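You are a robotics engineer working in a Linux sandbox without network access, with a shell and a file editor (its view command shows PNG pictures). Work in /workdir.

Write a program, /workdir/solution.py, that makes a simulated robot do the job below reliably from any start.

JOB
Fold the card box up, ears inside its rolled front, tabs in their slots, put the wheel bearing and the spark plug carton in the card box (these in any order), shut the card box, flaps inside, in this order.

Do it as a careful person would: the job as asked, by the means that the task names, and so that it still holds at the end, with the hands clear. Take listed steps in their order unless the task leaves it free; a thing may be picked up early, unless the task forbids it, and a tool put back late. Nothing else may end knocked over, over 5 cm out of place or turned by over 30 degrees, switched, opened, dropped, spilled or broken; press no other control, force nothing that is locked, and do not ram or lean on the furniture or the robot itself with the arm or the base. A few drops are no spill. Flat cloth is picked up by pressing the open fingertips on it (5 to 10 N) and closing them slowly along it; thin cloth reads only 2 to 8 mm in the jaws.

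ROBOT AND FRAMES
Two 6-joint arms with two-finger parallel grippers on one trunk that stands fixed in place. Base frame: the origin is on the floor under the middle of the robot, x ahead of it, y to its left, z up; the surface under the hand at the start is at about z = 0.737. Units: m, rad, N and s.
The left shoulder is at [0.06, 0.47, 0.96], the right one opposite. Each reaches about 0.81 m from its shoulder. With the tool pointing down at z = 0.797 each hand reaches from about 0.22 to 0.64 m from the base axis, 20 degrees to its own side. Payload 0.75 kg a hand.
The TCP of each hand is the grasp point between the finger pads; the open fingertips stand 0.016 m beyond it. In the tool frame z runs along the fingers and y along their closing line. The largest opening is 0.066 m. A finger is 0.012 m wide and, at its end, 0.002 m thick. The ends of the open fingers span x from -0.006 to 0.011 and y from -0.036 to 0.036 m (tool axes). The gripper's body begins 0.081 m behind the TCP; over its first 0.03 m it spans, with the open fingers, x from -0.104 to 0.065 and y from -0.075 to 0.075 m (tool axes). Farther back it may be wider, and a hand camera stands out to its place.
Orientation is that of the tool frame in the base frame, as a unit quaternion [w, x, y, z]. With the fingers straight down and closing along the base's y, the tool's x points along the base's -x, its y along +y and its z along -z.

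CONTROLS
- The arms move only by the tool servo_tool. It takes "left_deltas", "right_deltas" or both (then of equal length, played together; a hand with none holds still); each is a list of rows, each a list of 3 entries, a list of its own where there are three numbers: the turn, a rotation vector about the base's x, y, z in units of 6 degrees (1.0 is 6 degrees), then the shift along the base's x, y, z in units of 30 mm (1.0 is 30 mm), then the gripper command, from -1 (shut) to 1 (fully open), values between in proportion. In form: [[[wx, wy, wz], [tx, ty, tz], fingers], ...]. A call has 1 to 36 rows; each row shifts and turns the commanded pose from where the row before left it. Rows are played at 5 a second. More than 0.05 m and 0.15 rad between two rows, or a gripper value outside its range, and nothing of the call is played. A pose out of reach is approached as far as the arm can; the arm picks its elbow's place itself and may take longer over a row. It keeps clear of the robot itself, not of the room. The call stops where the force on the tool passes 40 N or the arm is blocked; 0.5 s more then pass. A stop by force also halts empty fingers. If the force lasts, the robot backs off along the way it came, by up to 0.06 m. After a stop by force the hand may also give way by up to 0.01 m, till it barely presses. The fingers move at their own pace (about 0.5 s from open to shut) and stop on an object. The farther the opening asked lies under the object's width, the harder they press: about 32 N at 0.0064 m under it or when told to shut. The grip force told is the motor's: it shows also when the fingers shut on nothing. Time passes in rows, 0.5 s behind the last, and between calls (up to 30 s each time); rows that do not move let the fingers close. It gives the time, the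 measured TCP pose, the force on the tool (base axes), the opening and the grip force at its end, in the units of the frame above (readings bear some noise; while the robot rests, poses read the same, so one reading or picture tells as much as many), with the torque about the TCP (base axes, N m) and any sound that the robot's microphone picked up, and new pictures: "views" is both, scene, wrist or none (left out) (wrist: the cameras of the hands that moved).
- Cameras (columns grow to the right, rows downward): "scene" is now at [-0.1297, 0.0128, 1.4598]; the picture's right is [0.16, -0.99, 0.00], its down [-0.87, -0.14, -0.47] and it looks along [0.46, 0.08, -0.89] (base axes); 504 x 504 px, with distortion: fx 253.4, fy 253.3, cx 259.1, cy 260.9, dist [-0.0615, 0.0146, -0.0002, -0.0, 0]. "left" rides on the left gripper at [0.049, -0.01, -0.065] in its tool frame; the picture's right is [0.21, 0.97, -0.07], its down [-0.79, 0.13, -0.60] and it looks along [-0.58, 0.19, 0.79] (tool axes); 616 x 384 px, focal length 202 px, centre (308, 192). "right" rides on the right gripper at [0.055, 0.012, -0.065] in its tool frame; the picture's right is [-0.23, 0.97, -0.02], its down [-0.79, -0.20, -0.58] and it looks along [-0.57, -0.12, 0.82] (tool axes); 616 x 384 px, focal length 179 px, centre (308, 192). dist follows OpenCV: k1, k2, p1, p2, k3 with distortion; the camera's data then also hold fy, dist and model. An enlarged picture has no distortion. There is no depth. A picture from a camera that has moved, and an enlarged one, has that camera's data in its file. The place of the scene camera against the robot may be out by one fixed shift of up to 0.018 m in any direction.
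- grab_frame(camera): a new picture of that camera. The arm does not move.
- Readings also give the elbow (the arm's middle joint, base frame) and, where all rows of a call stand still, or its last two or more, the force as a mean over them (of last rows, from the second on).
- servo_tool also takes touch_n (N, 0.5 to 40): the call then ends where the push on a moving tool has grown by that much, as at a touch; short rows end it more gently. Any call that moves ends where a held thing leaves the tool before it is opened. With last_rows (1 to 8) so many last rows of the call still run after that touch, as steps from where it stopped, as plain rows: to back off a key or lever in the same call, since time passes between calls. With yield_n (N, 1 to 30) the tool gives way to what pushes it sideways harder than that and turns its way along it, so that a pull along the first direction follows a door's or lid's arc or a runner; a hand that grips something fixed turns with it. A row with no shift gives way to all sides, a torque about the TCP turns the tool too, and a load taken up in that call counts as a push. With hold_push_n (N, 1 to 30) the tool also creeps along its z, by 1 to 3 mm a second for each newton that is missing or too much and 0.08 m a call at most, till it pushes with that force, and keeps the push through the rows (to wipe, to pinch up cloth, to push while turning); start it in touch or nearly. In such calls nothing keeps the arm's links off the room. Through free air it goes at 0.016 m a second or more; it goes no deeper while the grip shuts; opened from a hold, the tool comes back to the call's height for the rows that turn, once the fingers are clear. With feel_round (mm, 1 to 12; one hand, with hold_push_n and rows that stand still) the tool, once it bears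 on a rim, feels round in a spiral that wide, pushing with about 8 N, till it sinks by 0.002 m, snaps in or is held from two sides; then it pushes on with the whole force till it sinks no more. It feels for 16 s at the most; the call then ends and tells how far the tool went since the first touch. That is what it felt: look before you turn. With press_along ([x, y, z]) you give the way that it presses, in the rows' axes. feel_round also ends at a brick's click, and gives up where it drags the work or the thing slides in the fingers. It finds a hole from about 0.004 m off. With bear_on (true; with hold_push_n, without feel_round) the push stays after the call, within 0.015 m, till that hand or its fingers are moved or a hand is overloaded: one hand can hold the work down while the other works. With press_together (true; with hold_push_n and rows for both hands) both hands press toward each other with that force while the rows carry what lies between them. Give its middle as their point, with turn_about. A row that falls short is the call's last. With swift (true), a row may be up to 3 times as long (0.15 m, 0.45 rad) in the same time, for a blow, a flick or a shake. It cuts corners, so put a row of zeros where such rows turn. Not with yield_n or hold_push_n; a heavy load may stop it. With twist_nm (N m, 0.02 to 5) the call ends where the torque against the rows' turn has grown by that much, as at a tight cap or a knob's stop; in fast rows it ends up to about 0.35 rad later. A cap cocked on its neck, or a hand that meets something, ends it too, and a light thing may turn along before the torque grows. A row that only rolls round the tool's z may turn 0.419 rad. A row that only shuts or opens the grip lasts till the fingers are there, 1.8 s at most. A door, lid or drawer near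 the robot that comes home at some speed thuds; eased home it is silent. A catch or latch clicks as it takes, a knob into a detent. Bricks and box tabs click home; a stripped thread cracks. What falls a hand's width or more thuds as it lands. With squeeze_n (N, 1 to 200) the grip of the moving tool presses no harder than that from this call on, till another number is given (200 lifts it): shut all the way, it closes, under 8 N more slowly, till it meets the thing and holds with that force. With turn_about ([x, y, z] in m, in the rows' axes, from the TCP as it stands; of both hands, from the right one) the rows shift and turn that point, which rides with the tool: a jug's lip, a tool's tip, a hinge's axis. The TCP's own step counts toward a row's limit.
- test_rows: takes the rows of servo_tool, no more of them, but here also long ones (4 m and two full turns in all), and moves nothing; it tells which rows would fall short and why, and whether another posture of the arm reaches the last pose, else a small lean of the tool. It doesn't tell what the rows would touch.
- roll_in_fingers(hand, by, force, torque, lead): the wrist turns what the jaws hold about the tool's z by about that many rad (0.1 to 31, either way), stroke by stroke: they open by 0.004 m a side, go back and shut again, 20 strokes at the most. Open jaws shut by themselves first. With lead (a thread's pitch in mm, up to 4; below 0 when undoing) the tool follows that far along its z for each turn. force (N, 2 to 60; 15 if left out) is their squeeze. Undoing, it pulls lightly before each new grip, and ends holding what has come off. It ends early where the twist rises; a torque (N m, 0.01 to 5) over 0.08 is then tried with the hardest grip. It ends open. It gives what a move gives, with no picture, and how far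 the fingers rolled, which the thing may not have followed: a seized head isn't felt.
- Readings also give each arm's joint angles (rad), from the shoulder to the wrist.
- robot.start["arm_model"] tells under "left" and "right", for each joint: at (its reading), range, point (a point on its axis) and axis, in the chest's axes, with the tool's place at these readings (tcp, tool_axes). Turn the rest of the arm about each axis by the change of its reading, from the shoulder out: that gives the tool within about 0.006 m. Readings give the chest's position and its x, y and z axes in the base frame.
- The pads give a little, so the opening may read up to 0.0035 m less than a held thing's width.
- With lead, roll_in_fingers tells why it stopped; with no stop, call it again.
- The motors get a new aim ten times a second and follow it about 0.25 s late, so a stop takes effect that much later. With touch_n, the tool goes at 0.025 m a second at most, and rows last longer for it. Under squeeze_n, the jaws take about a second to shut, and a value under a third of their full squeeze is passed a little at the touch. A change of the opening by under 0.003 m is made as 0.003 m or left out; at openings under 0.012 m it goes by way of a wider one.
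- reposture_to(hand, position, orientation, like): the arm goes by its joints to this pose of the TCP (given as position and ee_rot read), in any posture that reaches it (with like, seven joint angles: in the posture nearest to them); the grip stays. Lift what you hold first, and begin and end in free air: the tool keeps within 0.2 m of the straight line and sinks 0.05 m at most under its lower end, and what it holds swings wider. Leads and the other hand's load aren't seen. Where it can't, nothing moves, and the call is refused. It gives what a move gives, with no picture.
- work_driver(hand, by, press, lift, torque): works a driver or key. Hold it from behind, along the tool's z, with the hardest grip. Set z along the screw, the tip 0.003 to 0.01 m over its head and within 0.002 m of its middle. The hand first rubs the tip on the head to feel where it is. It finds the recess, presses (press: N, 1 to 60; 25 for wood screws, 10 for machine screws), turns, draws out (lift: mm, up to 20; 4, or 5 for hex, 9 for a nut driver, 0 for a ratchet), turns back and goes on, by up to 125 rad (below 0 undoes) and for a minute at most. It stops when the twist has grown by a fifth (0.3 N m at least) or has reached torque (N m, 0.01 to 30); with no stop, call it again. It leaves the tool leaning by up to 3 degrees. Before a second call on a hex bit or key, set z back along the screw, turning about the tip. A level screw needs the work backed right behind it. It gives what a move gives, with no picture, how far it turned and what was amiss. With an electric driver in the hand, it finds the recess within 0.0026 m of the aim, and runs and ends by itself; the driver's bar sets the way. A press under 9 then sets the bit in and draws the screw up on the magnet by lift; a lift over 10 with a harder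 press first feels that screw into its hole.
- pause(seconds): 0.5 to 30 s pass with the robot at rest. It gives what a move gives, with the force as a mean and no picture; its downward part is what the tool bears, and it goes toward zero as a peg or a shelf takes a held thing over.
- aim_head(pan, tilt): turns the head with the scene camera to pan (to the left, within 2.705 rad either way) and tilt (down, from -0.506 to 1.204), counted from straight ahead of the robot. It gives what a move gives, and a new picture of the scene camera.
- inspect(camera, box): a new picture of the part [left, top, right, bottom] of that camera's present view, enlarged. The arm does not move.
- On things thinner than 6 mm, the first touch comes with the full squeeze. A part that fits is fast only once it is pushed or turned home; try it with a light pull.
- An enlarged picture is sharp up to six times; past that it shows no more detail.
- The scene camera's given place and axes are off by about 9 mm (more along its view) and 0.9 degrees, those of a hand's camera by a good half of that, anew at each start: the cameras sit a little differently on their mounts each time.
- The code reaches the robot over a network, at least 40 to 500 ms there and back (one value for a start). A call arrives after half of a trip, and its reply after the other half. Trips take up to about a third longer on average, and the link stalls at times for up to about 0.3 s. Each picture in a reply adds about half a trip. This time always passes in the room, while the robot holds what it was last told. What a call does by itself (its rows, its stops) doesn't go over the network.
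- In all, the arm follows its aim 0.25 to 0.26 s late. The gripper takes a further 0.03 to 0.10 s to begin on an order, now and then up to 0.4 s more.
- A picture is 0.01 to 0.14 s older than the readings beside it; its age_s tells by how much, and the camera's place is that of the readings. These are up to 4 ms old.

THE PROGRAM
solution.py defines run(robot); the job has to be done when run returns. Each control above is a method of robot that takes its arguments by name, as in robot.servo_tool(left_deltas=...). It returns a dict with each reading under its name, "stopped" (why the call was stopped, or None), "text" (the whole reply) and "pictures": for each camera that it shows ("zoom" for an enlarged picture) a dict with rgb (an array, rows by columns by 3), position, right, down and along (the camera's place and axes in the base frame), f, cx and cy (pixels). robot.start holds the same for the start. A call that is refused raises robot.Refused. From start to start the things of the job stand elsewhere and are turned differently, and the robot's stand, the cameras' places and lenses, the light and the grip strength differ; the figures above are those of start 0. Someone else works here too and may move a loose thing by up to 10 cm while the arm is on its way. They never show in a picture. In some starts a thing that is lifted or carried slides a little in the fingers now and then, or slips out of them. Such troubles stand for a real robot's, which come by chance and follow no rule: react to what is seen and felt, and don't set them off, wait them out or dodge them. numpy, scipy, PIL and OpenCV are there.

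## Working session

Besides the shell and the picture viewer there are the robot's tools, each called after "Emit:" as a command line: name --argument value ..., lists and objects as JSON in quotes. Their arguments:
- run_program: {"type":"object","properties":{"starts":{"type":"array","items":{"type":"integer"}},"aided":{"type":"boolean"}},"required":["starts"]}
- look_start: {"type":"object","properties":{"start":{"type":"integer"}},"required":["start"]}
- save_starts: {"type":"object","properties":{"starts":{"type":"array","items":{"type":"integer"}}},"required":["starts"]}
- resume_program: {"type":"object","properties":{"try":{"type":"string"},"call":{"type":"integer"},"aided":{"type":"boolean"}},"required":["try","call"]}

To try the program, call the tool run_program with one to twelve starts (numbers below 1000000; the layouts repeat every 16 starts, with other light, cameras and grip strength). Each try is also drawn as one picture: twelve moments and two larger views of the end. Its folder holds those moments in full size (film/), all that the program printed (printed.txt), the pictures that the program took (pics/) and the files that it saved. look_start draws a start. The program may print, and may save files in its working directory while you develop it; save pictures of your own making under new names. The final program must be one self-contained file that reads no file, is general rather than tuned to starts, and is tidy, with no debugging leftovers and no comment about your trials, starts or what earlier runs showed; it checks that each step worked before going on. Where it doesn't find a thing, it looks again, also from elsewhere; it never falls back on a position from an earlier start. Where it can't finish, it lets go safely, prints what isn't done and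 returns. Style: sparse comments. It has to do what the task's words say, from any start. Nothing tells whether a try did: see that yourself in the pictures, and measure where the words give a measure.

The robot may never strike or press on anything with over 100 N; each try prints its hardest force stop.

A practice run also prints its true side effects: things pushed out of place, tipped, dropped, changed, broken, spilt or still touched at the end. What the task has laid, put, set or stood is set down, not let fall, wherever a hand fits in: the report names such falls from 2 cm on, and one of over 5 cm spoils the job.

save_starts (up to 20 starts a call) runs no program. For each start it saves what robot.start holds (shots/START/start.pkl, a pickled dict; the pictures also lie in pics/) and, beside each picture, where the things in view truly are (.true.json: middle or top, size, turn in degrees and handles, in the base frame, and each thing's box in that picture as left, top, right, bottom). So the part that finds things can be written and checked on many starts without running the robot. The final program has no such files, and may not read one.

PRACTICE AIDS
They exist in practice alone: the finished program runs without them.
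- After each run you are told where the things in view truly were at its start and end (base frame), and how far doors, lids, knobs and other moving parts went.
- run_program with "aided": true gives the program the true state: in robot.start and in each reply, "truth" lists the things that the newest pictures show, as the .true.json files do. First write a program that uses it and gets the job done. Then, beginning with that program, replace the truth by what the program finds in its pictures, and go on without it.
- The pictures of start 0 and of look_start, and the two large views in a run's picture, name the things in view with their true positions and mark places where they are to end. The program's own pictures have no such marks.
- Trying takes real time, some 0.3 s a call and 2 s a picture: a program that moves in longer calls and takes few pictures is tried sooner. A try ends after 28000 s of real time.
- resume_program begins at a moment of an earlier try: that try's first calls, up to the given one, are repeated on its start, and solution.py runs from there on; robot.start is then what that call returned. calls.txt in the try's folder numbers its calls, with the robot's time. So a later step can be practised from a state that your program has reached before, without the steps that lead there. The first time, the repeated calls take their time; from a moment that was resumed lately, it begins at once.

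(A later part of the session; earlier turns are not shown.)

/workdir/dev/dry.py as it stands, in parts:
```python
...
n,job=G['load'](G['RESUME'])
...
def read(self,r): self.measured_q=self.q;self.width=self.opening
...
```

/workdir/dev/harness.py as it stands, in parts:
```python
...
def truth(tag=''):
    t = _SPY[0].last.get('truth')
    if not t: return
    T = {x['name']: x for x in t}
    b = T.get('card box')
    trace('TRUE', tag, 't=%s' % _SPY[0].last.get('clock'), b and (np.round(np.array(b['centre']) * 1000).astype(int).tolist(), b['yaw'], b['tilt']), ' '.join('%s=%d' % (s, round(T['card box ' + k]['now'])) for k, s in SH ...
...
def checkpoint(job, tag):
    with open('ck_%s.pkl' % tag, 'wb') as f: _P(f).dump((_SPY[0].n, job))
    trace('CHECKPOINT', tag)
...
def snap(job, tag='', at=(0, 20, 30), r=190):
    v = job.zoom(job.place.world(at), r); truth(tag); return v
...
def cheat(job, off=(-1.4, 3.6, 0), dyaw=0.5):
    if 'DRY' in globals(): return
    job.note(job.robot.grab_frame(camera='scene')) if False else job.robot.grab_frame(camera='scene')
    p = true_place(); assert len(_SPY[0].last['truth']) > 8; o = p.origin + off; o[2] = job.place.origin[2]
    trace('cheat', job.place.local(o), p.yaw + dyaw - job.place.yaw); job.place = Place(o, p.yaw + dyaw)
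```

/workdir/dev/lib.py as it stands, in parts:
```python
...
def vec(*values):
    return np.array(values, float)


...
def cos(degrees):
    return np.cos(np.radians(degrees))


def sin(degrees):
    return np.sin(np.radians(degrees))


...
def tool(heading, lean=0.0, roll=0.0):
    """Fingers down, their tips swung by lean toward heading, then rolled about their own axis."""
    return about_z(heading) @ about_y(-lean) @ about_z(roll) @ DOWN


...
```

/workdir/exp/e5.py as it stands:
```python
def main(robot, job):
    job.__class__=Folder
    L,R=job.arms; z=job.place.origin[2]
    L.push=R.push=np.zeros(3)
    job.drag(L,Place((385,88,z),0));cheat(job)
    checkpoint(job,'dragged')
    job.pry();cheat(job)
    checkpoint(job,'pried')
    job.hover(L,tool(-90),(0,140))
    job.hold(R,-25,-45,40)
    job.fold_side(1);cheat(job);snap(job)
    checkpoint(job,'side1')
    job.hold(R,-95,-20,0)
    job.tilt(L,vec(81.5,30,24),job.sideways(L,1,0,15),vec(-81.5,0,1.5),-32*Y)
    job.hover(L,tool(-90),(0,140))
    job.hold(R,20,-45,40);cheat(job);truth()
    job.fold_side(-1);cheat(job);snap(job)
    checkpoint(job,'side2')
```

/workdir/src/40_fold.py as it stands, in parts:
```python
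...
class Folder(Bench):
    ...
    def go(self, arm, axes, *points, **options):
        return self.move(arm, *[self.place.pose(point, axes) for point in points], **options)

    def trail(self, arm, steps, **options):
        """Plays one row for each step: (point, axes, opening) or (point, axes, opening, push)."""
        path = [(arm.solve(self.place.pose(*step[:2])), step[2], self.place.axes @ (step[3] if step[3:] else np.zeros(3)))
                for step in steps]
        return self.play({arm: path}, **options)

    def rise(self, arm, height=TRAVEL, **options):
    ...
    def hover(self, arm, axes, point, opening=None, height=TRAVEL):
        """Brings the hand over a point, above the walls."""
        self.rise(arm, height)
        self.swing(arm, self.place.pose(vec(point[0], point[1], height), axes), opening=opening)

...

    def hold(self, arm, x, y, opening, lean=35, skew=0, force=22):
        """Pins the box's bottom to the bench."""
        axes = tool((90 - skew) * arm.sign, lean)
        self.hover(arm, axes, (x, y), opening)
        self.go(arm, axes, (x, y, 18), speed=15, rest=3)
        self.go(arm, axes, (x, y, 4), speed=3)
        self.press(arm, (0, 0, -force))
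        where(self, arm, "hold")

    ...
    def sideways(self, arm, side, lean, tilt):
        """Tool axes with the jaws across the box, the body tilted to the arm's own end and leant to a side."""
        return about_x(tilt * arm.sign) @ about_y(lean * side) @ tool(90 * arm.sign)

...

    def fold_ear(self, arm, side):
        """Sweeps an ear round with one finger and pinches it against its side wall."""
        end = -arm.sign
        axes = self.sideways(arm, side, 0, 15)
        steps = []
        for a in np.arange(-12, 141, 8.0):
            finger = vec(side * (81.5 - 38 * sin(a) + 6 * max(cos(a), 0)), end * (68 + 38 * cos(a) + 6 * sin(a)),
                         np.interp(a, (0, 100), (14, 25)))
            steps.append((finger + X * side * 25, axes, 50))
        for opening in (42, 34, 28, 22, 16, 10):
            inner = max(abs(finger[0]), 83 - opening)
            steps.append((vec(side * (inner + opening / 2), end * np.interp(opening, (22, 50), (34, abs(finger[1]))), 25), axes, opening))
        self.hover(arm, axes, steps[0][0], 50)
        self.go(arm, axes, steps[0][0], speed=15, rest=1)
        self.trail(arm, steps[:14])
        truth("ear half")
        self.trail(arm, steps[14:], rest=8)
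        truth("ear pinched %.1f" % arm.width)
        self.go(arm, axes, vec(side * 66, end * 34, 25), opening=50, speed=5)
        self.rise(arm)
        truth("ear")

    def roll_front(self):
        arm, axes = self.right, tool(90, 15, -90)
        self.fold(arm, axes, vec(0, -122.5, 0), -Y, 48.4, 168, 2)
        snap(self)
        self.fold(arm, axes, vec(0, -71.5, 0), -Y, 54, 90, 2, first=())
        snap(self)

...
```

```bash
cd /workdir && cat src/20_see.py && cat src/30_base.py && cat dev/build.py dev/dry.py t sh exp/e1.py
```

```text
# ---------------------------------------------------------------- cameras

class View:
    """A picture without distortion, with its camera's place."""

    def __init__(self, picture):
        self.rgb = np.asarray(picture["rgb"])
        self.f = float(picture["f"])
        self.centre = vec(picture["cx"], picture["cy"]) - 0.5
        self.position = 1000 * np.array(picture["position"], float)
        axes = np.column_stack([picture["right"], picture["down"], picture["along"]])
        self.axes = Rotation.from_matrix(axes).as_matrix()

    def project(self, points):
        local = (points - self.position) @ self.axes
        return local[..., :2] / np.maximum(local[..., 2:], 1e-3) * self.f + self.centre

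    def on_level(self, pixels, z):
        flat = (np.asarray(pixels, float) - self.centre) / self.f
        rays = np.concatenate([flat, np.ones(flat.shape[:-1] + (1,))], -1) @ self.axes.T
        return self.position + rays * (z - self.position[2]) / rays[..., 2:]

    def holds(self, pixels, margin=4):
        size = vec(self.rgb.shape[1], self.rgb.shape[0])
        return np.all((pixels > margin) & (pixels < size - 1 - margin), -1)

    def from_above(self, xs, ys, z):
        """The picture laid on a level grid: rows go with xs, columns with ys."""
        x, y = np.meshgrid(xs, ys, indexing="ij")
        pixels = self.project(np.stack([x, y, np.full(x.shape, z)], -1)).astype(np.float32)
        return cv2.remap(self.rgb, pixels[..., 0], pixels[..., 1], cv2.INTER_LINEAR, borderMode=cv2.BORDER_REPLICATE)


class Place:
    """Where the box stands: the middle of its bottom on the bench, and its turn."""

    def __init__(self, origin, yaw):
        self.origin, self.yaw = np.array(origin, float), float(yaw)
        self.axes = about_z(yaw)

    def world(self, points):
        return np.asarray(points, float) @ self.axes.T + self.origin

    def local(self, points):
        return (np.asarray(points, float) - self.origin) @ self.axes

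    def pose(self, point, axes):
        return self.world(point), self.axes @ axes


# ---------------------------------------------------------------- the flat blank
# Box axes: x along the front wall, y from the front to the lid, z up from the bench.

CARD = 3.0
HALF_OUTLINE = np.array([
    (0, 290.8), (60.1, 290.8), (71.1, 252), (76.8, 252), (76.8, 244.4), (115.6, 229.1), (115.6, 168.9), (108, 153),
    (100.1, 140.8), (91.4, 131.7), (83.8, 126.7), (76.8, 125.5), (76.8, 119.5), (80.3, 119.5), (83.7, 122.8),
    (116.3, 122.8), (126.1, 102.9), (126.1, 68), (127.8, 68), (127.8, -68), (126, -68), (126, -107.7),
    (115.7, -127.1), (83.7, -127.1), (81.8, -119.4), (77.9, -119.4), (74.9, -170.9), (61.4, -170.9), (60, -173.8),
    (29, -173.8), (27.3, -170.9), (0, -170.9)])
OUTLINE = np.vstack([HALF_OUTLINE[:-1], (HALF_OUTLINE * (-1, 1))[:0:-1]])


def edge_points(corners, step=4.0, skip=()):
    """Points along the sides of a polygon, with their outward normals."""
    points, normals = [], []
    x, y = corners.T
    sense = np.sign(np.sum(x * np.roll(y, -1) - y * np.roll(x, -1)))
    for side, (a, b) in enumerate(zip(corners, np.roll(corners, -1, 0))):
        length = np.linalg.norm(b - a)
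        if length < 8.5 or side in skip:
            continue
        along, count = (b - a) / length, int((length - 3) / step) + 1
        points += [a + along * (2 + (length - 4) * (i + 0.5) / count) for i in range(count)]
        normals += [sense * vec(along[1], -along[0])] * count
    return np.pad(points, ((0, 0), (0, 1))), np.pad(normals, ((0, 0), (0, 1)))


RIM, RIM_NORMALS = edge_points(OUTLINE)
RIM[:, 2] = CARD


def spot_blank(view, bench):
    """Rough place of the blank, from the contrast along its outline."""
    step, half = 4.0, 70
    xs, ys = np.arange(0, 860, step), np.arange(-400, 700, step)
    top = view.from_above(xs, ys, bench).astype(np.float32)
    warmth = np.log(np.maximum(top[..., 0] + top[..., 1] - top[..., 2], 0) + 30)
    middle, best = vec(0, 58, 0), (-np.inf, None)
    for yaw in range(-180, 180, 3):
        corners = (np.pad(OUTLINE, ((0, 0), (0, 1))) - middle) @ about_z(yaw).T / step + half
        shape = np.zeros((2 * half + 1,) * 2, np.float32)
        cv2.fillPoly(shape, [np.round(corners[:, 1::-1] * 16).astype(np.int32)], 1.0, shift=4)
        shape -= cv2.GaussianBlur(shape, (0, 0), 2.5)
        score = cv2.filter2D(warmth, -1, shape / shape[shape > 0].sum())
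        i, j = np.unravel_index(score.argmax(), score.shape)
        if score[i, j] > best[0]:
            best = score[i, j], Place(vec(xs[i], ys[j], bench) - about_z(yaw) @ middle, yaw)
    return best[1] if best[0] > 0.3 else None


def find_rim(view, place, reach):
    """The light-to-dark steps near the blank's outline: model points, their pixels and the edge normals."""
    light = cv2.GaussianBlur(view.rgb[..., :2].mean(-1).astype(np.float32), (0, 0), 0.7)
    pixels = view.project(place.world(RIM))
    along = view.project(place.world(RIM + np.cross(RIM_NORMALS, UP))) - pixels
    normals = np.column_stack([along[:, 1], -along[:, 0]]) / (np.linalg.norm(along, axis=1)[:, None] + 1e-9)
    offsets = np.arange(-reach - 3, reach + 3.01, 0.5)
    lines = pixels[:, None] + normals[:, None] * offsets[:, None]
    profile = map_coordinates(light, [lines[..., 1], lines[..., 0]], order=1, mode="nearest")
    fall = profile[:, :-2] - profile[:, 2:]
    k, rows = fall[:, 5:-5].argmax(1) + 5, np.arange(len(pixels))
    a, b, c = fall[rows, k - 1], fall[rows, k], fall[rows, k + 1]
    offset = offsets[k + 1] + 0.25 * (a - c) / np.minimum(a - 2 * b + c, -1e-6)
    inner, outer = profile[rows, k - 4], profile[rows, k + 6]
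    good = view.holds(pixels) & (np.abs(offset) < reach) & (inner > 1.25 * outer) & (inner > 60)
    return RIM[good], (pixels + normals * offset[:, None])[good], normals[good]


def align_view(view, place, reaches):
    """Corrects the camera's place until the blank's outline fits; returns the edge points that agree."""
    for reach in reaches:
        points, pixels, normals = find_rim(view, place, reach)
        if len(points) < 30:
            return points[:0], pixels[:0], normals[:0]
        position, axes = view.position, view.axes

        def misfit(x):
            view.position, view.axes = position + 5 * x[:3], turned(x[3:]) @ axes
            return np.append(np.sum((view.project(place.world(points)) - pixels) * normals, 1), 0.03 * reach * x)

        found = least_squares(misfit, np.zeros(6), loss="cauchy", f_scale=max(reach / 8, 0.3))
        good = np.abs(misfit(found.x)[:-6]) < 0.8
    return points[good], pixels[good], normals[good]


def place_hand_view(view, arm, q, error):
    tcp, axes = arm.true_tcp(q, error)
    view.position = tcp + axes @ (arm.mount[0] + error[13:16])
    view.axes = axes @ turned(error[16:19]) @ arm.mount[1]
    view.f = arm.focal * (1 + error[19])


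def calibrate(arms, shots, place):
    """Fits the errors of the arms and the blank's place to the shots: (arm, q, view, edge points)."""
    size = len(Arm.SPREAD)

    def unpack(x):
        errors = {arm: x[4 + i * size:4 + (i + 1) * size] * Arm.SPREAD for i, arm in enumerate(arms)}
        return Place(place.origin + 5 * x[:3], place.yaw + x[3]), errors

    def misfit(x):
        there, errors = unpack(x)
        parts = []
        for arm, q, view, (points, pixels, normals) in shots:
            place_hand_view(view, arm, q, errors[arm])
            parts.append(np.sum((view.project(there.world(points)) - pixels) * normals, 1))
        return np.concatenate(parts + [2.0 * x[4:]])

    found = least_squares(misfit, np.concatenate([np.zeros(4)] + [arm.error / Arm.SPREAD for arm in arms]), xtol=1e-5)
    there, errors = unpack(found.x)
    for arm in arms:
        arm.error = errors[arm]
    return there, float(np.std(misfit(found.x)[:-len(arms) * size]))


# ---------------------------------------------------------------- looking and calibrating

NOMINAL_BENCH = 742.0
# Tilt about the way from the shoulder, tilt along it, roll and height of the hand for the calibration pictures.
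SURVEY = [(0, 10, 0, 170), (22, 5, 45, 120), (10, 25, 90, 130), (-18, 5, 75, 90), (0, 30, 0, 75),
          (18, 5, -75, 90), (-10, 25, -90, 130), (-22, 5, -45, 120), (0, -12, 0, 110)]


class Bench(Rig):
    """The robot with what it has measured of itself and of the box."""

    def __init__(self, robot):
        super().__init__(robot)
        self.place = None
        self.scene_fix = np.zeros(3), np.eye(3)
        for arm in self.arms:
            view = View(robot.start["pictures"][arm.side])
            tcp, axes = arm.tcp(arm.measured_q)
            arm.mount, arm.focal = (axes.T @ (view.position - tcp), axes.T @ view.axes), view.f

    def parking(self, arm):
        return vec(330, 60 - 400 * arm.sign, 1000), tool(20 * arm.sign)

    def aim_head(self, pan=0.15, tilt=0.95):
        self.head = self.note(self.robot.aim_head(pan=pan, tilt=tilt))["pictures"]["scene"]

    def zoom(self, point, radius):
        """An enlarged scene picture round a point."""
        head = View(self.head)
        local = (point - head.position - self.scene_fix[0]) @ (self.scene_fix[1] @ head.axes)
        lens = np.array([[head.f, 0, self.head["cx"]], [0, self.head.get("fy", head.f), self.head["cy"]], [0, 0, 1]])
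        u, v = cv2.projectPoints(local[None], np.zeros(3), np.zeros(3), lens,
                                 np.array(self.head.get("dist", np.zeros(5)), float))[0].ravel()
        side = len(head.rgb)
        half = int(np.clip(head.f * radius / local[2], side / 12, side / 2))
        u, v = (int(np.clip(c, half, side - half)) for c in (u, v))
        reply = self.robot.inspect(camera="scene", box=[u - half, v - half, u + half, v + half])
        view = View(reply["pictures"]["zoom"])
        view.position, view.axes = view.position + self.scene_fix[0], self.scene_fix[1] @ view.axes
        return view

    def hand_view(self, arm, reply=None):
        reply = reply or self.robot.grab_frame(camera=arm.side)
        view = View(reply["pictures"][arm.side])
        place_hand_view(view, arm, arm.measured_q, arm.error)
        return view

    def survey_pose(self, arm, sideways, forward, roll, height):
        target = self.place.world((0, 40 - 70 * arm.sign, 0))
        way = unit((target - arm.shoulder) * (1, 1, 0))
        axes = turned(way * sideways) @ tool(np.degrees(np.arctan2(way[1], way[0])), forward, roll)
        sight = axes @ vec(-0.3, 0, 0.95)
        tip = target + sight * (height + 80) / sight[2] - axes @ (arm.mount[0] - TIP)
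        tip[2] = max(tip[2], target[2] + 70)
        body = tip[0] - 130 * axes[0, 2]
        tip[0] += np.clip(body, 270, 460) - body
        while arm.solve((tip, axes))[2] < 45:
            tip -= 10 * way
        return tip, axes

    def survey(self, stations):
        """Calibrates arms and cameras on the flat blank."""
        shots = []
        for arm in self.arms:
            lags = []
            for station in stations:
                reply = self.move(arm, self.survey_pose(arm, *station), speed=30, rest=2, views="wrist")
                view = self.hand_view(arm, reply)
                edges = align_view(view, self.place, (40, 25, 12, 5, 3, 2))
                if len(edges[0]) > 70:
                    shots.append((arm, arm.measured_q, view, edges))
                lags.append((arm.way, arm.measured_q - arm.q))
                trace("shot", arm.side, len(edges[0]), arm.way, (arm.measured_q - arm.q).round(2))
            self.move(arm, self.parking(arm), speed=35)
        self.place, scatter = calibrate(self.arms, shots, self.place)
        trace("calibrated", self.place.origin, self.place.yaw, scatter, *[arm.error.round(2) for arm in self.arms])

    def align_scene(self, view):
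        position, axes = view.position, view.axes
        rough = spot_blank(view, self.place.origin[2])
        turn = about_z(self.place.yaw - rough.yaw)
        view.position, view.axes = self.place.origin + turn @ (position - rough.origin), turn @ axes
        edges = align_view(view, self.place, (12, 6, 3, 2, 2))
        self.scene_fix = self.scene_fix[0] + view.position - position, view.axes @ axes.T @ self.scene_fix[1]
        trace("scene", len(edges[0]), self.scene_fix[0], turn_of(self.scene_fix[1]))
#!/usr/bin/env python3
# build.py experiment.py [run checkpoint]
import sys,glob,os,re
src=''.join(open(f).read() for f in sorted(glob.glob('/workdir/src/*.py')))+open('/workdir/dev/harness.py').read()
open('/workdir/dev/lib.py','w').write(src+'\nRESUME=None\n')
if len(sys.argv)>1:
    res=None
    if len(sys.argv)>2:
        d=glob.glob('/workdir/runs/%03d_*'%int(sys.argv[2]))[0];res=d+'/ck_%s.pkl'%sys.argv[3]
        n=re.search(r'\[(\d+)\] CHECKPOINT %s\n'%sys.argv[3],open(d+'/trace.txt').read()).group(1)
        print('resume',os.path.basename(d),n)
    open('/workdir/solution.py','w').write(src+'\nRESUME=%r\n'%res+open(sys.argv[1]).read())
    compile(open('/workdir/solution.py').read(),'solution.py','exec')
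#!/usr/bin/env python3
# kinematic dry run of solution.py
import sys,os,runpy,numpy as np
os.makedirs('/tmp/dry',exist_ok=True);os.chdir('/tmp/dry')
G={'__name__':'sol','DRY':True};exec(compile(open('/workdir/solution.py').read(),'solution.py','exec'),G)
n,job=G['load'](G['RESUME'])
verbose='-v' in sys.argv
class Mock:
    Refused=Exception;start={};n=n;last={}
    def pic(s): return dict(job.head)
    def reply(s): return {'stopped':None,'text':'','pictures':{k:s.pic() for k in('zoom','scene','left','right')},'left_wrist_force':[0,0,0],'right_wrist_force':[0,0,0]}
    def __getattr__(s,k):
        def f(**kw):
            Mock.n+=1
            if k=='servo_tool': report()
            return s.reply()
        return f
m=Mock();job.robot=m
Q={a.side:[] for a in job.arms};T=[0]
row0=G['Arm'].row
def row(self,q,opening,*a):
    Q[self.side].append((q,opening,np.abs(q-self.q).max()));return row0(self,q,opening,*a)
G['Arm'].row=row
def read(self,r): self.measured_q=self.q;self.width=self.opening
G['Arm'].read=read
def report():
    n=max(map(len,Q.values()));g=(999,);pl=tb=999;xm=0;T[0]+=n*.2+.8
    for i in range(n):
        S=[G['balls'](a,*(Q[a.side][i][:2] if Q[a.side] else (a.q,a.opening))) for a in job.arms]
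        g=min(g,G['gap'](*S))
        for A in S:
            pl=min(pl,(np.hypot(np.maximum(A[:,0]-172,0),np.maximum(np.abs(A[:,2]-820)-14,0))-A[:,3]).min());tb=min(tb,(A[10:,2]-A[10:,3]).min()-job.place.origin[2]);xm=max(xm,(A[:,0]+A[:,3]).max())
    o='';bad=g[0]<20 or pl<12 or tb<8 or xm>600
    for s,v in Q.items():
        if v:
            q=np.array([x[0] for x in v]);j=max(x[2] for x in v);o+=' %s sh<%d el>%d wr %d..%d roll %d..%d dq %d'%(s[0],q[:,1].max(),q[:,2].min(),q[:,4].min(),q[:,4].max(),q[:,5].min(),q[:,5].max(),j)
            bad|=q[:,1].max()>65 or q[:,2].min()<30 or q[:,4].min()<12 or j>15
            v.clear()
    f=sys._getframe();st=[]
    while f:
        if f.f_code.co_filename=='solution.py': st.append(f.f_code.co_name)
        f=f.f_back
    if bad or verbose: print('%s[%d] %s rows %d gap %s plate %d table %d xmax %d'%('!' if bad else ' ',Mock.n,'<'.join(st[1:-1][-3:]),n,g,pl,tb,xm)+o)
for k in('trace','truth','checkpoint','where','keep'): G[k]=lambda *a,**kw:None
try: G['main'](m,job)
except G['Failed'] as e:
    import traceback;print('FAILED',Mock.n,e,[f.name for f in traceback.extract_tb(e.__traceback__)][2:-2])
print('dry done, %d s'%T[0])
#!/bin/bash
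d=$(ls -d /workdir/runs/* | tail -1); [ -n "$1" ] && d=$(ls -d /workdir/runs/$(printf %03d $1)_*)
echo $d $(date +%d_%H:%M); sed -e 's/ ?[a-zA-Z,]*$//' -e 's/TRUE //' -e 's/t=[0-9.]* //' $d/trace.txt
#!/bin/bash
# sh N cols scale [pattern]: last N pictures of the newest run
d=$(ls -d /workdir/runs/* | tail -1)
python3 /workdir/dev/sheet.py /workdir/v/a.png $2 $3 $(ls $d/pics/*${4:-zoom}.png | sort -V | tail -$1)
def main(robot, job):
    job = Bench(robot)
    for arm in job.arms: job.reposture(arm, job.parking(arm))
    job.aim_head()
    view = job.zoom(vec(400, 100, NOMINAL_BENCH), 400)
    job.place = spot_blank(view, NOMINAL_BENCH)
    trace(job.place.origin, job.place.yaw); truth()
    job.survey(SURVEY)
    job.align_scene(job.zoom(job.place.world((0, 58, 0)), 290))
    checkpoint(job, 'cal')
```

View /workdir/start0/pics/000_scene.png

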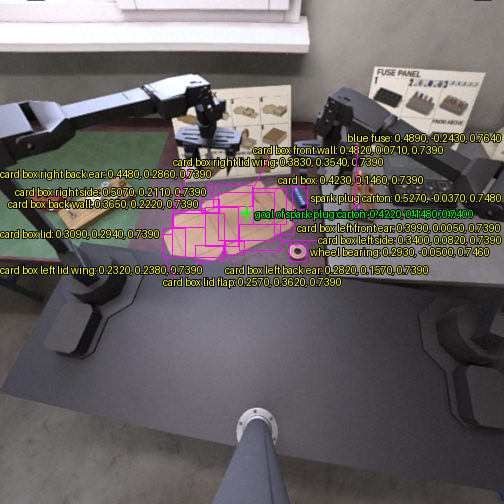

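```bash
cd /workdir && sed -i 's/job.hold(R,-25,-45,40)/job.hold(R,-30,-50,40)/; s/job.hold(R,20,-45,40)/job.hold(R,30,-50,40)/' exp/e5.py && python3 dev/build.py exp/e5.py 7 cal && python3 dev/dry.py
```

```text
resume 007_start12 25
dry done, 146 s
```

Emit:
resume_program --try "007_start12" --call 25 --aided true

```text
start 12: the program ran to its end; ended at 222 s after 72 calls; force stops 0; side effects: parts box is still touched; picture: runs/022_start12/film.png
truly, at the start (base frame, m): card box middle [0.394, 0.09, 0.749], turned -7.0 degrees; wheel bearing middle [0.288, -0.126, 0.756], turned -68.0 degrees; card box inside top [0.395, 0.092, 0.751], turned -7.0 degrees; spark plug carton middle [0.56, -0.132, 0.758], turned -9.0 degrees; card box left side middle [0.29, 0.104, 0.749], turned to -0.0 degrees (shut 90.0, open 0.0); card box left back ear middle [0.302, 0.198, 0.749], turned to 0.0 degrees (shut 90.0, open 0.0); card box back wall middle [0.407, 0.185, 0.749], turned to -0.0 degrees (shut 90.0, open 0.0); card box left front ear middle [0.277, 0.007, 0.749], turned to -0.0 degrees (shut 90.0, open 0.0); card box front wall middle [0.382, -0.005, 0.749], turned to -0.0 degrees (shut 90.0, open 0.0); card box wall top middle [0.379, -0.032, 0.749], turned to -0.0 degrees (shut 90.0, open 0.0); card box inner wall middle [0.375, -0.059, 0.749], turned to 0.0 degrees (shut 90.0, open 0.0); card box right side middle [0.499, 0.076, 0.749], turned to -0.0 degrees (shut 90.0, open 0.0); card box left lid wing middle [0.324, 0.29, 0.749], turned to 0.0 degrees (shut 90.0, open 0.0); card box lid middle [0.418, 0.275, 0.749], turned to -0.0 degrees (shut 90.0, open 0.0); card box right back ear middle [0.511, 0.171, 0.749], turned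 to 0.0 degrees (shut 90.0, open 0.0); card box right front ear middle [0.487, -0.02, 0.749], turned to -0.0 degrees (shut 90.0, open 0.0)
truly, at the end (base frame, m): card box middle [0.383, 0.077, 0.749], turned -7.0 degrees; wheel bearing middle [0.288, -0.126, 0.756], turned -68.0 degrees; card box inside top [0.383, 0.078, 0.751], turned -7.0 degrees; card box front wall middle [0.372, -0.018, 0.75], turned to 0.3 degrees (shut 90.0, open 0.0); card box right front ear middle [0.462, -0.03, 0.772], turned to -11.2 degrees (shut 90.0, open 0.0); card box right side middle [0.468, 0.067, 0.773], turned to 81.5 degrees (shut 90.0, open 0.0); card box wall top middle [0.369, -0.045, 0.75], turned to -0.0 degrees (shut 90.0, open 0.0); card box left side middle [0.301, 0.087, 0.774], turned to 87.5 degrees (shut 90.0, open 0.0); card box left back ear middle [0.295, 0.177, 0.773], turned to -38.4 degrees (shut 90.0, open 0.0); card box inner wall middle [0.365, -0.072, 0.75], turned to -0.0 degrees (shut 90.0, open 0.0); card box back wall middle [0.395, 0.172, 0.749], turned to 0.0 degrees (shut 90.0, open 0.0); card box left front ear middle [0.272, -0.002, 0.773], turned to -38.3 degrees (shut 90.0, open 0.0); card box right back ear middle [0.484, 0.16, 0.772], turned to -11.2 degrees (shut 90.0, open 0.0); card box left lid wing middle [0.311, 0.276, 0.75], turned to 1.4 degrees (shut 90.0, open 0.0); card box lid middle [0.405, 0.262, 0.749], turned to -0.0 degrees (shut 90.0, open 0.0); card box right lid wing middle [0.5, 0.253, 0.75], turned to 1.4 degrees (shut 90.0, open 0.0)
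truly, parts that move: card box left side turns from 90 (shut) to 0 (open) degrees: -0 at the start, -0 to 160.1 on the way, 87.5 at the end; card box left back ear turns from 90 (shut) to 0 (open) degrees: 0 at the start, -75.6 to 0.1 on the way, -38.4 at the end; card box back wall turns from 90 (shut) to 0 (open) degrees: -0 at the start, -0 to 9.1 on the way, 0 at the end; card box left front ear turns from 90 (shut) to 0 (open) degrees: -0 at the start, -75.6 to 0.1 on the way, -38.3 at the end; card box front wall turns from 90 (shut) to 0 (open) degrees: -0 at the start, -0 to 4.3 on the way, 0.3 at the end; card box wall top turns from 90 (shut) to 0 (open) degrees: -0 at the start, -0 to -0 on the way, -0 at the end; card box inner wall turns from 90 (shut) to 0 (open) degrees: 0 at the start, 0 to 0 on the way, -0 at the end; card box right side turns from 90 (shut) to 0 (open) degrees: -0 at the start, -0 to 147.2 on the way, 81.5 at the end
```

```bash
cd /workdir && ./t && ./sh 2 2 1
```

```text
/workdir/runs/022_start12 04_13:20
[33] cheat [1.4 1.2 0. ] -6.84
[33] CHECKPOINT dragged
[38] AT hold r [96.1 -9.4 5.5] err [1.1 0.6 1.5] w 0.0
[41] touch [-128.7 -1.8 0.8]
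[42] pry ([389, 83, 768], -7.0, 13) nS=5 fS=13 FW=2 BW=4 fW=1
[43] pry ([397, 82, 788], -7.0, 29) nS=9 fS=28 FW=4 BW=8 fW=3
[44] back ([389, 83, 768], -7.0, 13) nS=3 fS=13 FW=3 BW=3 fW=3
[48] pried ([387, 83, 749], -7.0, 0) nS=1 fS=8 FW=1 fW=1
[49] cheat [-0.3 -2.6 0. ] 0.39
[49] CHECKPOINT pried
[54] AT hold r [-29.1 -49. 5.2] err [0.9 1. 1.2] w 39.9
[57] AT under l [98. 41.6 7.6] err [2.5 0.5 0.9] w 60.0
[58] AT 30 l [93. 41.4 23.6] err [1.4 0.3 2.1] w 60.8
[58]  ([387, 82, 749], -7.0, 0) nS=1 fS=28 FW=1 fW=1
[59] AT 60 l [86.2 41.2 41. ] err [2.2 0.4 3.5] w 42.9
[59]  ([386, 82, 749], -7.0, 0) nS=1 fS=56 FW=1 fW=1
[60] AT 120 l [51.2 39.5 38.1] err [-3. -0.8 0.3] w 17.9
[60]  ([386, 82, 749], -7.0, 0) nS=1 fS=122 FW=1 fW=1
[61] AT 168 l [41.5 38.9 24.2] err [ 7. -1.4 11.5] w 17.5
[61]  ([386, 82, 749], -7.0, 0) nS=1 fS=147 fFE=-29 fBE=-29 fW=1
[63] folded ([386, 82, 749], -7.0, 0) nS=1 fS=82 fFE=-11 fBE=-11 fW=1
[64] cheat [-1.1 -1.3 0. ] 0.62
[65]  t=None ([386, 82, 749], -7.0, 0) nS=1 fS=82 fFE=-11 fBE=-11 fW=1
[65] CHECKPOINT side1
[71] AT hold r [-93.9 -20. 5.2] err [1.1 0. 1.2] w 0.0
[74] width 1.90
[75] tilted ([373, 81, 792], -7.0, 31) nS=31 fS=90 fFE=-11 fBE=-11 FW=4 BW=9 LID=4 fW=1
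[85] AT hold r [ 32. -49.7 4.9] err [2. 0.3 0.9] w 39.9
[86] cheat [-2.5 -5.3 0. ] 0.00
[86]  t=None ([383, 77, 749], -6.0, 0) nS=7 fS=82 fFE=-11 fBE=-11 FW=1 nW=1 fW=1
[89] AT under l [-97.6 37.7 6.6] err [-2.1 -2.3 -0.2] w 60.4
[90] AT 30 l [-93.1 38.5 21.3] err [-1.5 -1.5 -0.3] w 61.2
[90]  ([383, 77, 749], -7.0, 0) nS=25 fS=82 fFE=-11 fBE=-11 FW=1 nW=1
[91] AT 60 l [-82.7 36.3 39. ] err [ 1.3 -3.7 1.4] w 42.6
[91]  ([383, 77, 749], -7.0, 0) nS=60 fS=82 fFE=-11 fBE=-11 FW=1 nW=1
[92] AT 120 l [-53.3 38.1 38.6] err [ 1. -1.9 0.8] w 17.5
[92]  ([383, 77, 749], -7.0, 0) nS=119 fS=82 fFE=-11 fBE=-11 FW=1 nW=1
[93] AT 168 l [-34.5 37.8 17.8] err [-0. -2.2 5.1] w 16.7
[93]  ([383, 77, 749], -7.0, 0) nS=160 fS=82 nFE=-76 fFE=-11 nBE=-76 fBE=-11 nW=1
[95] folded ([383, 77, 749], -7.0, 0) nS=88 fS=82 nFE=-38 fFE=-11 nBE=-38 fBE=-11 nW=1
[96] cheat [ 0.2 -0.1 0. ] -0.37
[97]  t=None ([383, 77, 749], -7.0, 0) nS=88 fS=82 nFE=-38 fFE=-11 nBE=-38 nW=1 fW=1
[97] CHECKPOINT side2
[97] end t=None ([383, 77, 749], -7.0, 0) nS=88 fS=82 nFE=-38 fFE=-11 nBE=-38 nW=1 fW=1
```

View /workdir/v/a.png

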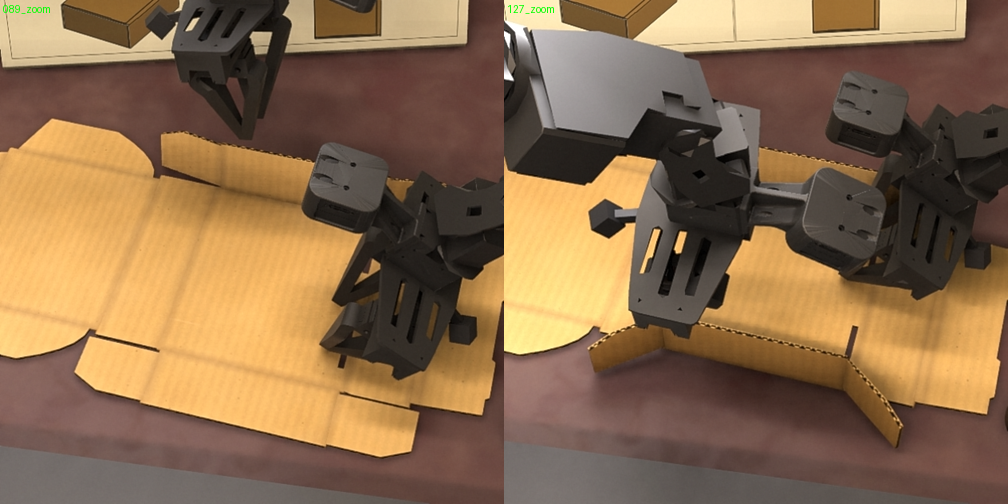

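```bash
cd /workdir && python3 - <<'E'
s=open('src/40_fold.py').read()
a=s.index('    def fold_ear'); b=s.index('    def roll_front')
s=s[:a]+'''    def fold_ear(self, arm, side, start=-12):
        """Sweeps an ear round with one finger and pinches it against its side wall."""
        end, wide = -arm.sign, 56
        axes = self.sideways(arm, side, 0, 15)
        steps = []
        for a in np.linspace(start - 10, 140, 20):
            finger = vec(side * (81.5 - 38 * sin(a) + 6 * max(cos(a), 0)), end * (68 + 38 * cos(a) + 6 * sin(a)),
                         np.interp(a, (0, 100), (14, 25)))
            steps.append((finger + X * side * wide / 2, axes, wide))
        for opening in (48, 42, 34, 28, 22, 16, 10):
            inner = max(abs(finger[0]), 83 - opening)
            steps.append((vec(side * (inner + opening / 2), end * np.interp(opening, (22, wide), (34, abs(finger[1]))), 25), axes, opening))
        self.hover(arm, axes, steps[0][0], wide)
        self.go(arm, axes, steps[0][0], speed=15, rest=1)
        self.trail(arm, steps[:14])
        truth("ear half")
        self.trail(arm, steps[14:], rest=15)
        truth("ear pinched %.1f" % arm.width)
        self.go(arm, axes, vec(side * 66, end * 34, 25), opening=wide, speed=5)
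        self.rise(arm)
        truth("ear")

'''+s[b:]
open('src/40_fold.py','w').write(s)
E
cat > exp/e8.py <<'E'
def main(robot, job):
    L,R=job.arms
    job.fold_ear(L,-1,-40);snap(job)
    job.fold_ear(L,1,-12);snap(job)
    checkpoint(job,'back')
    job.hover(R,tool(90,15),(0,-130))
    job.hold(L,0,40,30);cheat(job)
    job.fold_ear(R,-1,-40);snap(job)
    job.fold_ear(R,1,-12);cheat(job);snap(job)
    checkpoint(job,'ears')
E
python3 dev/build.py exp/e8.py 22 side2 && python3 dev/dry.py
```

```text
resume 022_start12 97
![105] swing<hover<fold_ear rows 8 gap (39, 17, 17) plate 135 table 25 xmax 607 l sh<42 el>66 wr 46..65 roll -73..-60 dq 5
![106] move<go<fold_ear rows 6 gap (91, 17, 17) plate 149 table 25 xmax 608 l sh<49 el>66 wr 57..63 roll -76..-73 dq 1
![107] trail<fold_ear rows 14 gap (34, 17, 17) plate 149 table 25 xmax 608 l sh<49 el>68 wr 49..57 roll -77..-72 dq 2
![108] trail<fold_ear rows 28 gap (8, 17, 17) plate 149 table 25 xmax 557 l sh<45 el>73 wr 50..53 roll -72..-67 dq 2
![109] move<go<fold_ear rows 3 gap (3, 17, 17) plate 149 table 25 xmax 545 l sh<44 el>75 wr 51..52 roll -67..-67 dq 1
![110] move<rise<fold_ear rows 4 gap (11, 17, 17) plate 149 table 25 xmax 537 l sh<41 el>76 wr 52..58 roll -66..-64 dq 1
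![113] move<rise<hover rows 5 gap (-3, 17, 17) plate 151 table 44 xmax 536 r sh<47 el>75 wr 34..40 roll -65..-58 dq 1
![114] swing<hover rows 4 gap (9, 17, 17) plate 148 table 112 xmax 536 r sh<39 el>77 wr 43..52 roll -54..-40 dq 5
![120] move<go<fold_ear rows 6 gap (120, 17, 17) plate 0 table 27 xmax 477 r sh<36 el>91 wr 37..45 roll -21..-20 dq 2
![121] trail<fold_ear rows 14 gap (58, 17, 17) plate 0 table 27 xmax 477 r sh<40 el>84 wr 36..43 roll -30..-21 dq 2
FAILED 128 the right hand cannot reach [456.  38. 775.] [ 49.  71.  23.   6.  76. -38.] ['fold_ear', 'trail', 'play']
dry done, 72 s
```

```bash
cd /workdir && python3 - <<'E'
s=open('src/40_fold.py').read()
s=s.replace("axes = self.sideways(arm, side, 0, 15)\n        steps = []","axes = self.sideways(arm, side, 0, 28)\n        steps = []")
s=s.replace("steps.append((finger + X * side * wide / 2, axes, wide))","opening = np.clip(100 - abs(finger[0]), 14, wide) if a < 90 else wide\n            steps.append((finger + X * side * opening / 2, axes, opening))")
s=s.replace("self.hover(arm, axes, steps[0][0], wide)","self.hover(arm, axes, steps[0][0], steps[0][2])")
s=s.replace("lean=35, skew=0","lean=38, skew=0")
open('src/40_fold.py','w').write(s)
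E
cat > exp/e8.py <<'E'
def main(robot, job):
    L,R=job.arms
    job.hold(R,0,-50,40);cheat(job)
    job.fold_ear(L,-1,-40);snap(job)
    job.fold_ear(L,1,-12);snap(job)
    checkpoint(job,'back')
    job.hover(R,tool(90,25),(0,-130))
    job.hold(L,0,45,30);cheat(job)
    job.fold_ear(R,-1,-40);snap(job)
    job.fold_ear(R,1,-12);cheat(job);snap(job)
    checkpoint(job,'ears')
E
python3 dev/build.py exp/e8.py 22 side2 && python3 dev/dry.py
```

```text
resume 022_start12 97
![126] move<go<fold_ear rows 6 gap (132, 17, 17) plate 4 table 23 xmax 479 r sh<33 el>102 wr 19..27 roll -46..-37 dq 2
![127] trail<fold_ear rows 14 gap (93, 17, 17) plate 4 table 23 xmax 479 r sh<36 el>96 wr 19..26 roll -56..-46 dq 2
dry done, 92 s
```

Emit:
resume_program --try "022_start12" --call 97 --aided true

```text
start 12: the program ran to its end; ended at 238 s after 9 calls; force stops 1, the hardest at 55 N; side effects: parts box is still touched; picture: runs/023_start12/film.png
truly, at the start (base frame, m): card box middle [0.394, 0.09, 0.749], turned -7.0 degrees; wheel bearing middle [0.288, -0.126, 0.756], turned -68.0 degrees; card box inside top [0.395, 0.092, 0.751], turned -7.0 degrees; spark plug carton middle [0.56, -0.132, 0.758], turned -9.0 degrees; card box left side middle [0.29, 0.104, 0.749], turned to -0.0 degrees (shut 90.0, open 0.0); card box left back ear middle [0.302, 0.198, 0.749], turned to 0.0 degrees (shut 90.0, open 0.0); card box back wall middle [0.407, 0.185, 0.749], turned to -0.0 degrees (shut 90.0, open 0.0); card box left front ear middle [0.277, 0.007, 0.749], turned to -0.0 degrees (shut 90.0, open 0.0); card box front wall middle [0.382, -0.005, 0.749], turned to -0.0 degrees (shut 90.0, open 0.0); card box wall top middle [0.379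, -0.032, 0.749], turned to -0.0 degrees (shut 90.0, open 0.0); card box inner wall middle [0.375, -0.059, 0.749], turned to 0.0 degrees (shut 90.0, open 0.0); card box right side middle [0.499, 0.076, 0.749], turned to -0.0 degrees (shut 90.0, open 0.0); card box left lid wing middle [0.324, 0.29, 0.749], turned to 0.0 degrees (shut 90.0, open 0.0); card box lid middle [0.418, 0.275, 0.749], turned to -0.0 degrees (shut 90.0, open 0.0); card box right back ear middle [0.511, 0.171, 0.749], turned to 0.0 degrees (shut 90.0, open 0.0); card box right front ear middle [0.487, -0.02, 0.749], turned to -0.0 degrees (shut 90.0, open 0.0)
truly, at the end (base frame, m): card box middle [0.384, 0.072, 0.749], turned -7.0 degrees; wheel bearing middle [0.288, -0.126, 0.756], turned -68.0 degrees; card box inside top [0.384, 0.073, 0.751], turned -7.0 degrees; spark plug carton middle [0.56, -0.132, 0.758], turned -9.0 degrees; card box left back ear middle [0.294, 0.173, 0.771], turned to -38.7 degrees (shut 90.0, open 0.0); card box front wall middle [0.372, -0.024, 0.75], turned to 0.3 degrees (shut 90.0, open 0.0); card box wall top middle [0.369, -0.051, 0.75], turned to -0.0 degrees (shut 90.0, open 0.0); card box inner wall middle [0.365, -0.077, 0.75], turned to -0.0 degrees (shut 90.0, open 0.0); card box right front ear middle [0.462, -0.036, 0.772], turned to -11.2 degrees (shut 90.0, open 0.0); card box right side middle [0.468, 0.061, 0.773], turned to 81.5 degrees (shut 90.0, open 0.0); card box left side middle [0.3, 0.082, 0.773], turned to 83.0 degrees (shut 90.0, open 0.0); card box left lid wing middle [0.313, 0.271, 0.75], turned to 1.4 degrees (shut 90.0, open 0.0); card box left front ear middle [0.271, -0.006, 0.771], turned to -38.7 degrees (shut 90.0,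 open 0.0); card box back wall middle [0.395, 0.167, 0.749], turned to 0.0 degrees (shut 90.0, open 0.0); card box lid middle [0.407, 0.256, 0.749], turned to -0.1 degrees (shut 90.0, open 0.0); card box right back ear middle [0.485, 0.154, 0.772], turned to -11.2 degrees (shut 90.0, open 0.0)
truly, parts that move: card box left side turns from 90 (shut) to 0 (open) degrees: -0 at the start, -0 to 160.1 on the way, 83 at the end; card box left back ear turns from 90 (shut) to 0 (open) degrees: 0 at the start, -75.6 to 0.1 on the way, -38.7 at the end; card box back wall turns from 90 (shut) to 0 (open) degrees: -0 at the start, -0 to 9.1 on the way, 0 at the end; card box left front ear turns from 90 (shut) to 0 (open) degrees: -0 at the start, -75.6 to 0.1 on the way, -38.7 at the end; card box front wall turns from 90 (shut) to 0 (open) degrees: -0 at the start, -0 to 4.3 on the way, 0.3 at the end; card box wall top turns from 90 (shut) to 0 (open) degrees: -0 at the start, -0 to -0 on the way, -0 at the end; card box inner wall turns from 90 (shut) to 0 (open) degrees: 0 at the start, 0 to 0 on the way, -0 at the end; card box right side turns from 90 (shut) to 0 (open) degrees: -0 at the start, -0 to 147.2 on the way, 81.5 at the end
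```

```bash
cd /workdir && ./t && ./sh 4 4 0.7
```

```text
/workdir/runs/023_start12 04_13:24
[103] AT hold r [ 0.6 -49.4 5.6] err [0.6 0.6 1.6] w 39.9
[104] cheat [-2.1 -2.1 0. ] -0.28
[106] TEXT ['stops so far: 1, the hardest at 55 N', 'stopped in row 6 (left hand): the force on the tool passed its limit at 55 N (the readings are from after the stop); the commanded pose is now the measured one']
[106] EXC e "solution.py", line 688, in fold_ear self.go(arm, axes, steps[0][0], speed=15, rest=1) ~~~~~~~^^^^^^^^^^^^^^^^^^^^^^^^^^^^^^^^^^^^^^^^^^ File "solution.py", line 555, in go return self.move(arm, *[self.place.pose(point, axes) for point in points], **options) ~~~~~~~~~^^^^^^^^^^^^^^^^^^^^^^^^^^^^^^^^^^^^^^^^^^^^^^^^^^^^^^^^^^^^^^^^^^^^^ File "solution.py", line 269, in move return self.play({arm: [(q, opening) for q in arm.line(poses, speed)]}, **options) ~~~~~~~~~^^^^^^^^^^^^^^^^^^^^^^^^^^^^^^^^^^^^^^^^^^^^^^^^^^^^^^^^^^^^^^^^^^ File "solution.py", line 264, in play raise Failed(f"a move was cut short: {reply['stopped'] or 'out of reach'}") <run_path>.Failed: a move was cut short: stopped in row 6 (left hand): the force on the tool passed its limit at 55 N (the readings are from after the stop); the commanded pose is now the measured one
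[106] end ([384, 72, 749], -7.0, 0) nS=83 fS=82 nFE=-39 fFE=-11 nBE=-39 nW=1
```

View /workdir/v/a.png

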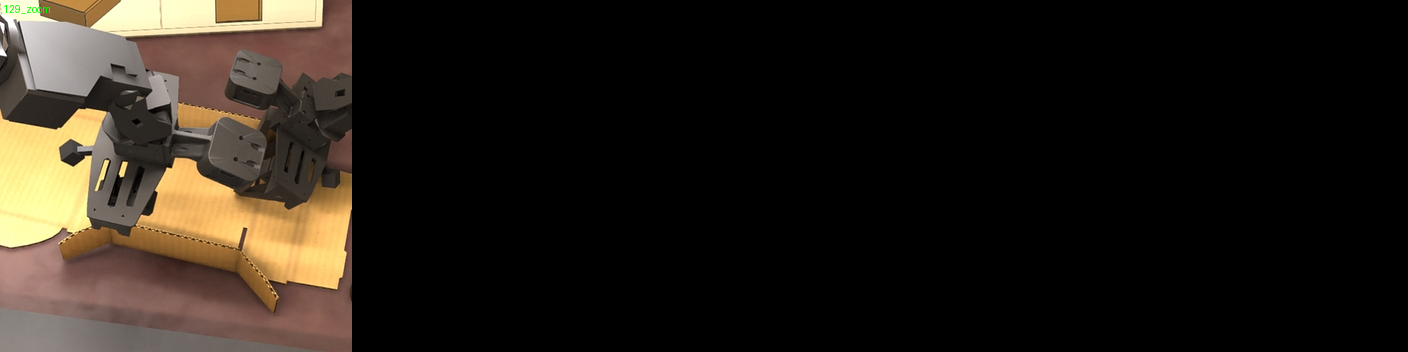

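```bash
cd /workdir && python3 - <<'E'
s=open('src/40_fold.py').read()
s=s.replace("""        self.hover(arm, axes, steps[0][0], steps[0][2])
        self.go(arm, axes, steps[0][0], speed=15, rest=1)
""","""        behind = vec(side * 122, end * 62, 20)
        self.hover(arm, axes, behind, steps[0][2])
        self.go(arm, axes, behind, speed=15, rest=1)
        self.go(arm, axes, steps[0][0], speed=6)
""")
s=s.replace("np.linspace(start - 10, 140, 20)","np.linspace(-40, 140, 22)").replace("np.interp(a, (0, 100), (14, 25))","np.interp(a, (0, 100), (20, 25))").replace(", side, start=-12)",", side)")
open('src/40_fold.py','w').write(s)
E
sed -i 's/,-40)/)/; s/,-12)/)/' exp/e8.py; sed -i 's/job.hold(R,0,-50)/job.hold(R,0,-50,40)/' exp/e8.py; cat exp/e8.py | head -4
python3 dev/build.py exp/e8.py 22 side2 && python3 dev/dry.py
```

```text
def main(robot, job):
    L,R=job.arms
    job.hold(R,0,-50,40);cheat(job)
    job.fold_ear(L,-1);snap(job)
resume 022_start12 97
![128] move<go<fold_ear rows 6 gap (115, 17, 17) plate 10 table 23 xmax 479 r sh<36 el>96 wr 23..30 roll -39..-33 dq 1
![129] move<go<fold_ear rows 6 gap (118, 17, 17) plate 10 table 23 xmax 479 r sh<35 el>98 wr 20..22 roll -47..-40 dq 1
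![130] trail<fold_ear rows 14 gap (98, 17, 17) plate 11 table 23 xmax 479 r sh<35 el>98 wr 20..25 roll -55..-47 dq 1
dry done, 102 s
```

Emit:
resume_program --try "022_start12" --call 97 --aided true

```text
start 12: the program ran to its end; ended at 245 s after 12 calls; force stops 1, the hardest at 43 N; side effects: parts box is still touched; parts box left back ear is still touched; picture: runs/024_start12/film.png
truly, at the start (base frame, m): card box middle [0.394, 0.09, 0.749], turned -7.0 degrees; wheel bearing middle [0.288, -0.126, 0.756], turned -68.0 degrees; card box inside top [0.395, 0.092, 0.751], turned -7.0 degrees; spark plug carton middle [0.56, -0.132, 0.758], turned -9.0 degrees; card box left side middle [0.29, 0.104, 0.749], turned to -0.0 degrees (shut 90.0, open 0.0); card box left back ear middle [0.302, 0.198, 0.749], turned to 0.0 degrees (shut 90.0, open 0.0); card box back wall middle [0.407, 0.185, 0.749], turned to -0.0 degrees (shut 90.0, open 0.0); card box left front ear middle [0.277, 0.007, 0.749], turned to -0.0 degrees (shut 90.0, open 0.0); card box front wall middle [0.382, -0.005, 0.749], turned to -0.0 degrees (shut 90.0, open 0.0); card box wall top middle [0.379, -0.032, 0.749], turned to -0.0 degrees (shut 90.0, open 0.0); card box inner wall middle [0.375, -0.059, 0.749], turned to 0.0 degrees (shut 90.0, open 0.0); card box right side middle [0.499, 0.076, 0.749], turned to -0.0 degrees (shut 90.0, open 0.0); card box left lid wing middle [0.324, 0.29, 0.749], turned to 0.0 degrees (shut 90.0, open 0.0); card box lid middle [0.418, 0.275, 0.749], turned to -0.0 degrees (shut 90.0, open 0.0); card box right back ear middle [0.511, 0.171, 0.749], turned to 0.0 degrees (shut 90.0, open 0.0); card box right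 front ear middle [0.487, -0.02, 0.749], turned to -0.0 degrees (shut 90.0, open 0.0)
truly, at the end (base frame, m): card box middle [0.387, 0.068, 0.753], turned -8.0 degrees; wheel bearing middle [0.288, -0.126, 0.756], turned -68.0 degrees; card box inside top [0.387, 0.07, 0.755], turned -8.0 degrees; spark plug carton middle [0.56, -0.132, 0.758], turned -9.0 degrees; card box left back ear middle [0.341, 0.164, 0.776], turned to 37.6 degrees (shut 90.0, open 0.0); card box front wall middle [0.374, -0.027, 0.749], turned to 3.1 degrees (shut 90.0, open 0.0); card box wall top middle [0.37, -0.054, 0.749], turned to -0.0 degrees (shut 90.0, open 0.0); card box back wall middle [0.4, 0.162, 0.753], turned to -12.5 degrees (shut 90.0, open 0.0); card box left lid wing middle [0.318, 0.268, 0.75], turned to 1.4 degrees (shut 90.0, open 0.0); card box left side middle [0.313, 0.077, 0.776], turned to 107.8 degrees (shut 90.0, open 0.0); card box inner wall middle [0.366, -0.081, 0.749], turned to -0.0 degrees (shut 90.0, open 0.0); card box right front ear middle [0.463, -0.041, 0.771], turned to -11.2 degrees (shut 90.0, open 0.0); card box right side middle [0.471, 0.055, 0.777], turned to 81.5 degrees (shut 90.0, open 0.0); card box left front ear middle [0.284, -0.011, 0.777], turned to -38.3 degrees (shut 90.0, open 0.0); card box lid middle [0.412, 0.252, 0.749], turned to 9.4 degrees (shut 90.0, open 0.0); card box right back ear middle [0.489, 0.148, 0.781], turned to -11.2 degrees (shut 90.0, open 0.0)
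truly, parts that move: card box left side turns from 90 (shut) to 0 (open) degrees: -0 at the start, -0 to 107.8 on the way, 107.8 at the end; card box left back ear turns from 90 (shut) to 0 (open) degrees: 0 at the start, -38.4 to 37.6 on the way, 37.6 at the end; card box back wall turns from 90 (shut) to 0 (open) degrees: -0 at the start, -12.5 to -0 on the way, -12.5 at the end; card box left front ear turns from 90 (shut) to 0 (open) degrees: -0 at the start, -38.3 to -0 on the way, -38.3 at the end; card box front wall turns from 90 (shut) to 0 (open) degrees: -0 at the start, -0 to 3.1 on the way, 3.1 at the end; card box wall top turns from 90 (shut) to 0 (open) degrees: -0 at the start, -0 to -0 on the way, -0 at the end; card box inner wall turns from 90 (shut) to 0 (open) degrees: 0 at the start, 0 to 0 on the way, -0 at the end; card box right side turns from 90 (shut) to 0 (open) degrees: -0 at the start, -0 to 81.5 on the way, 81.5 at the end
```

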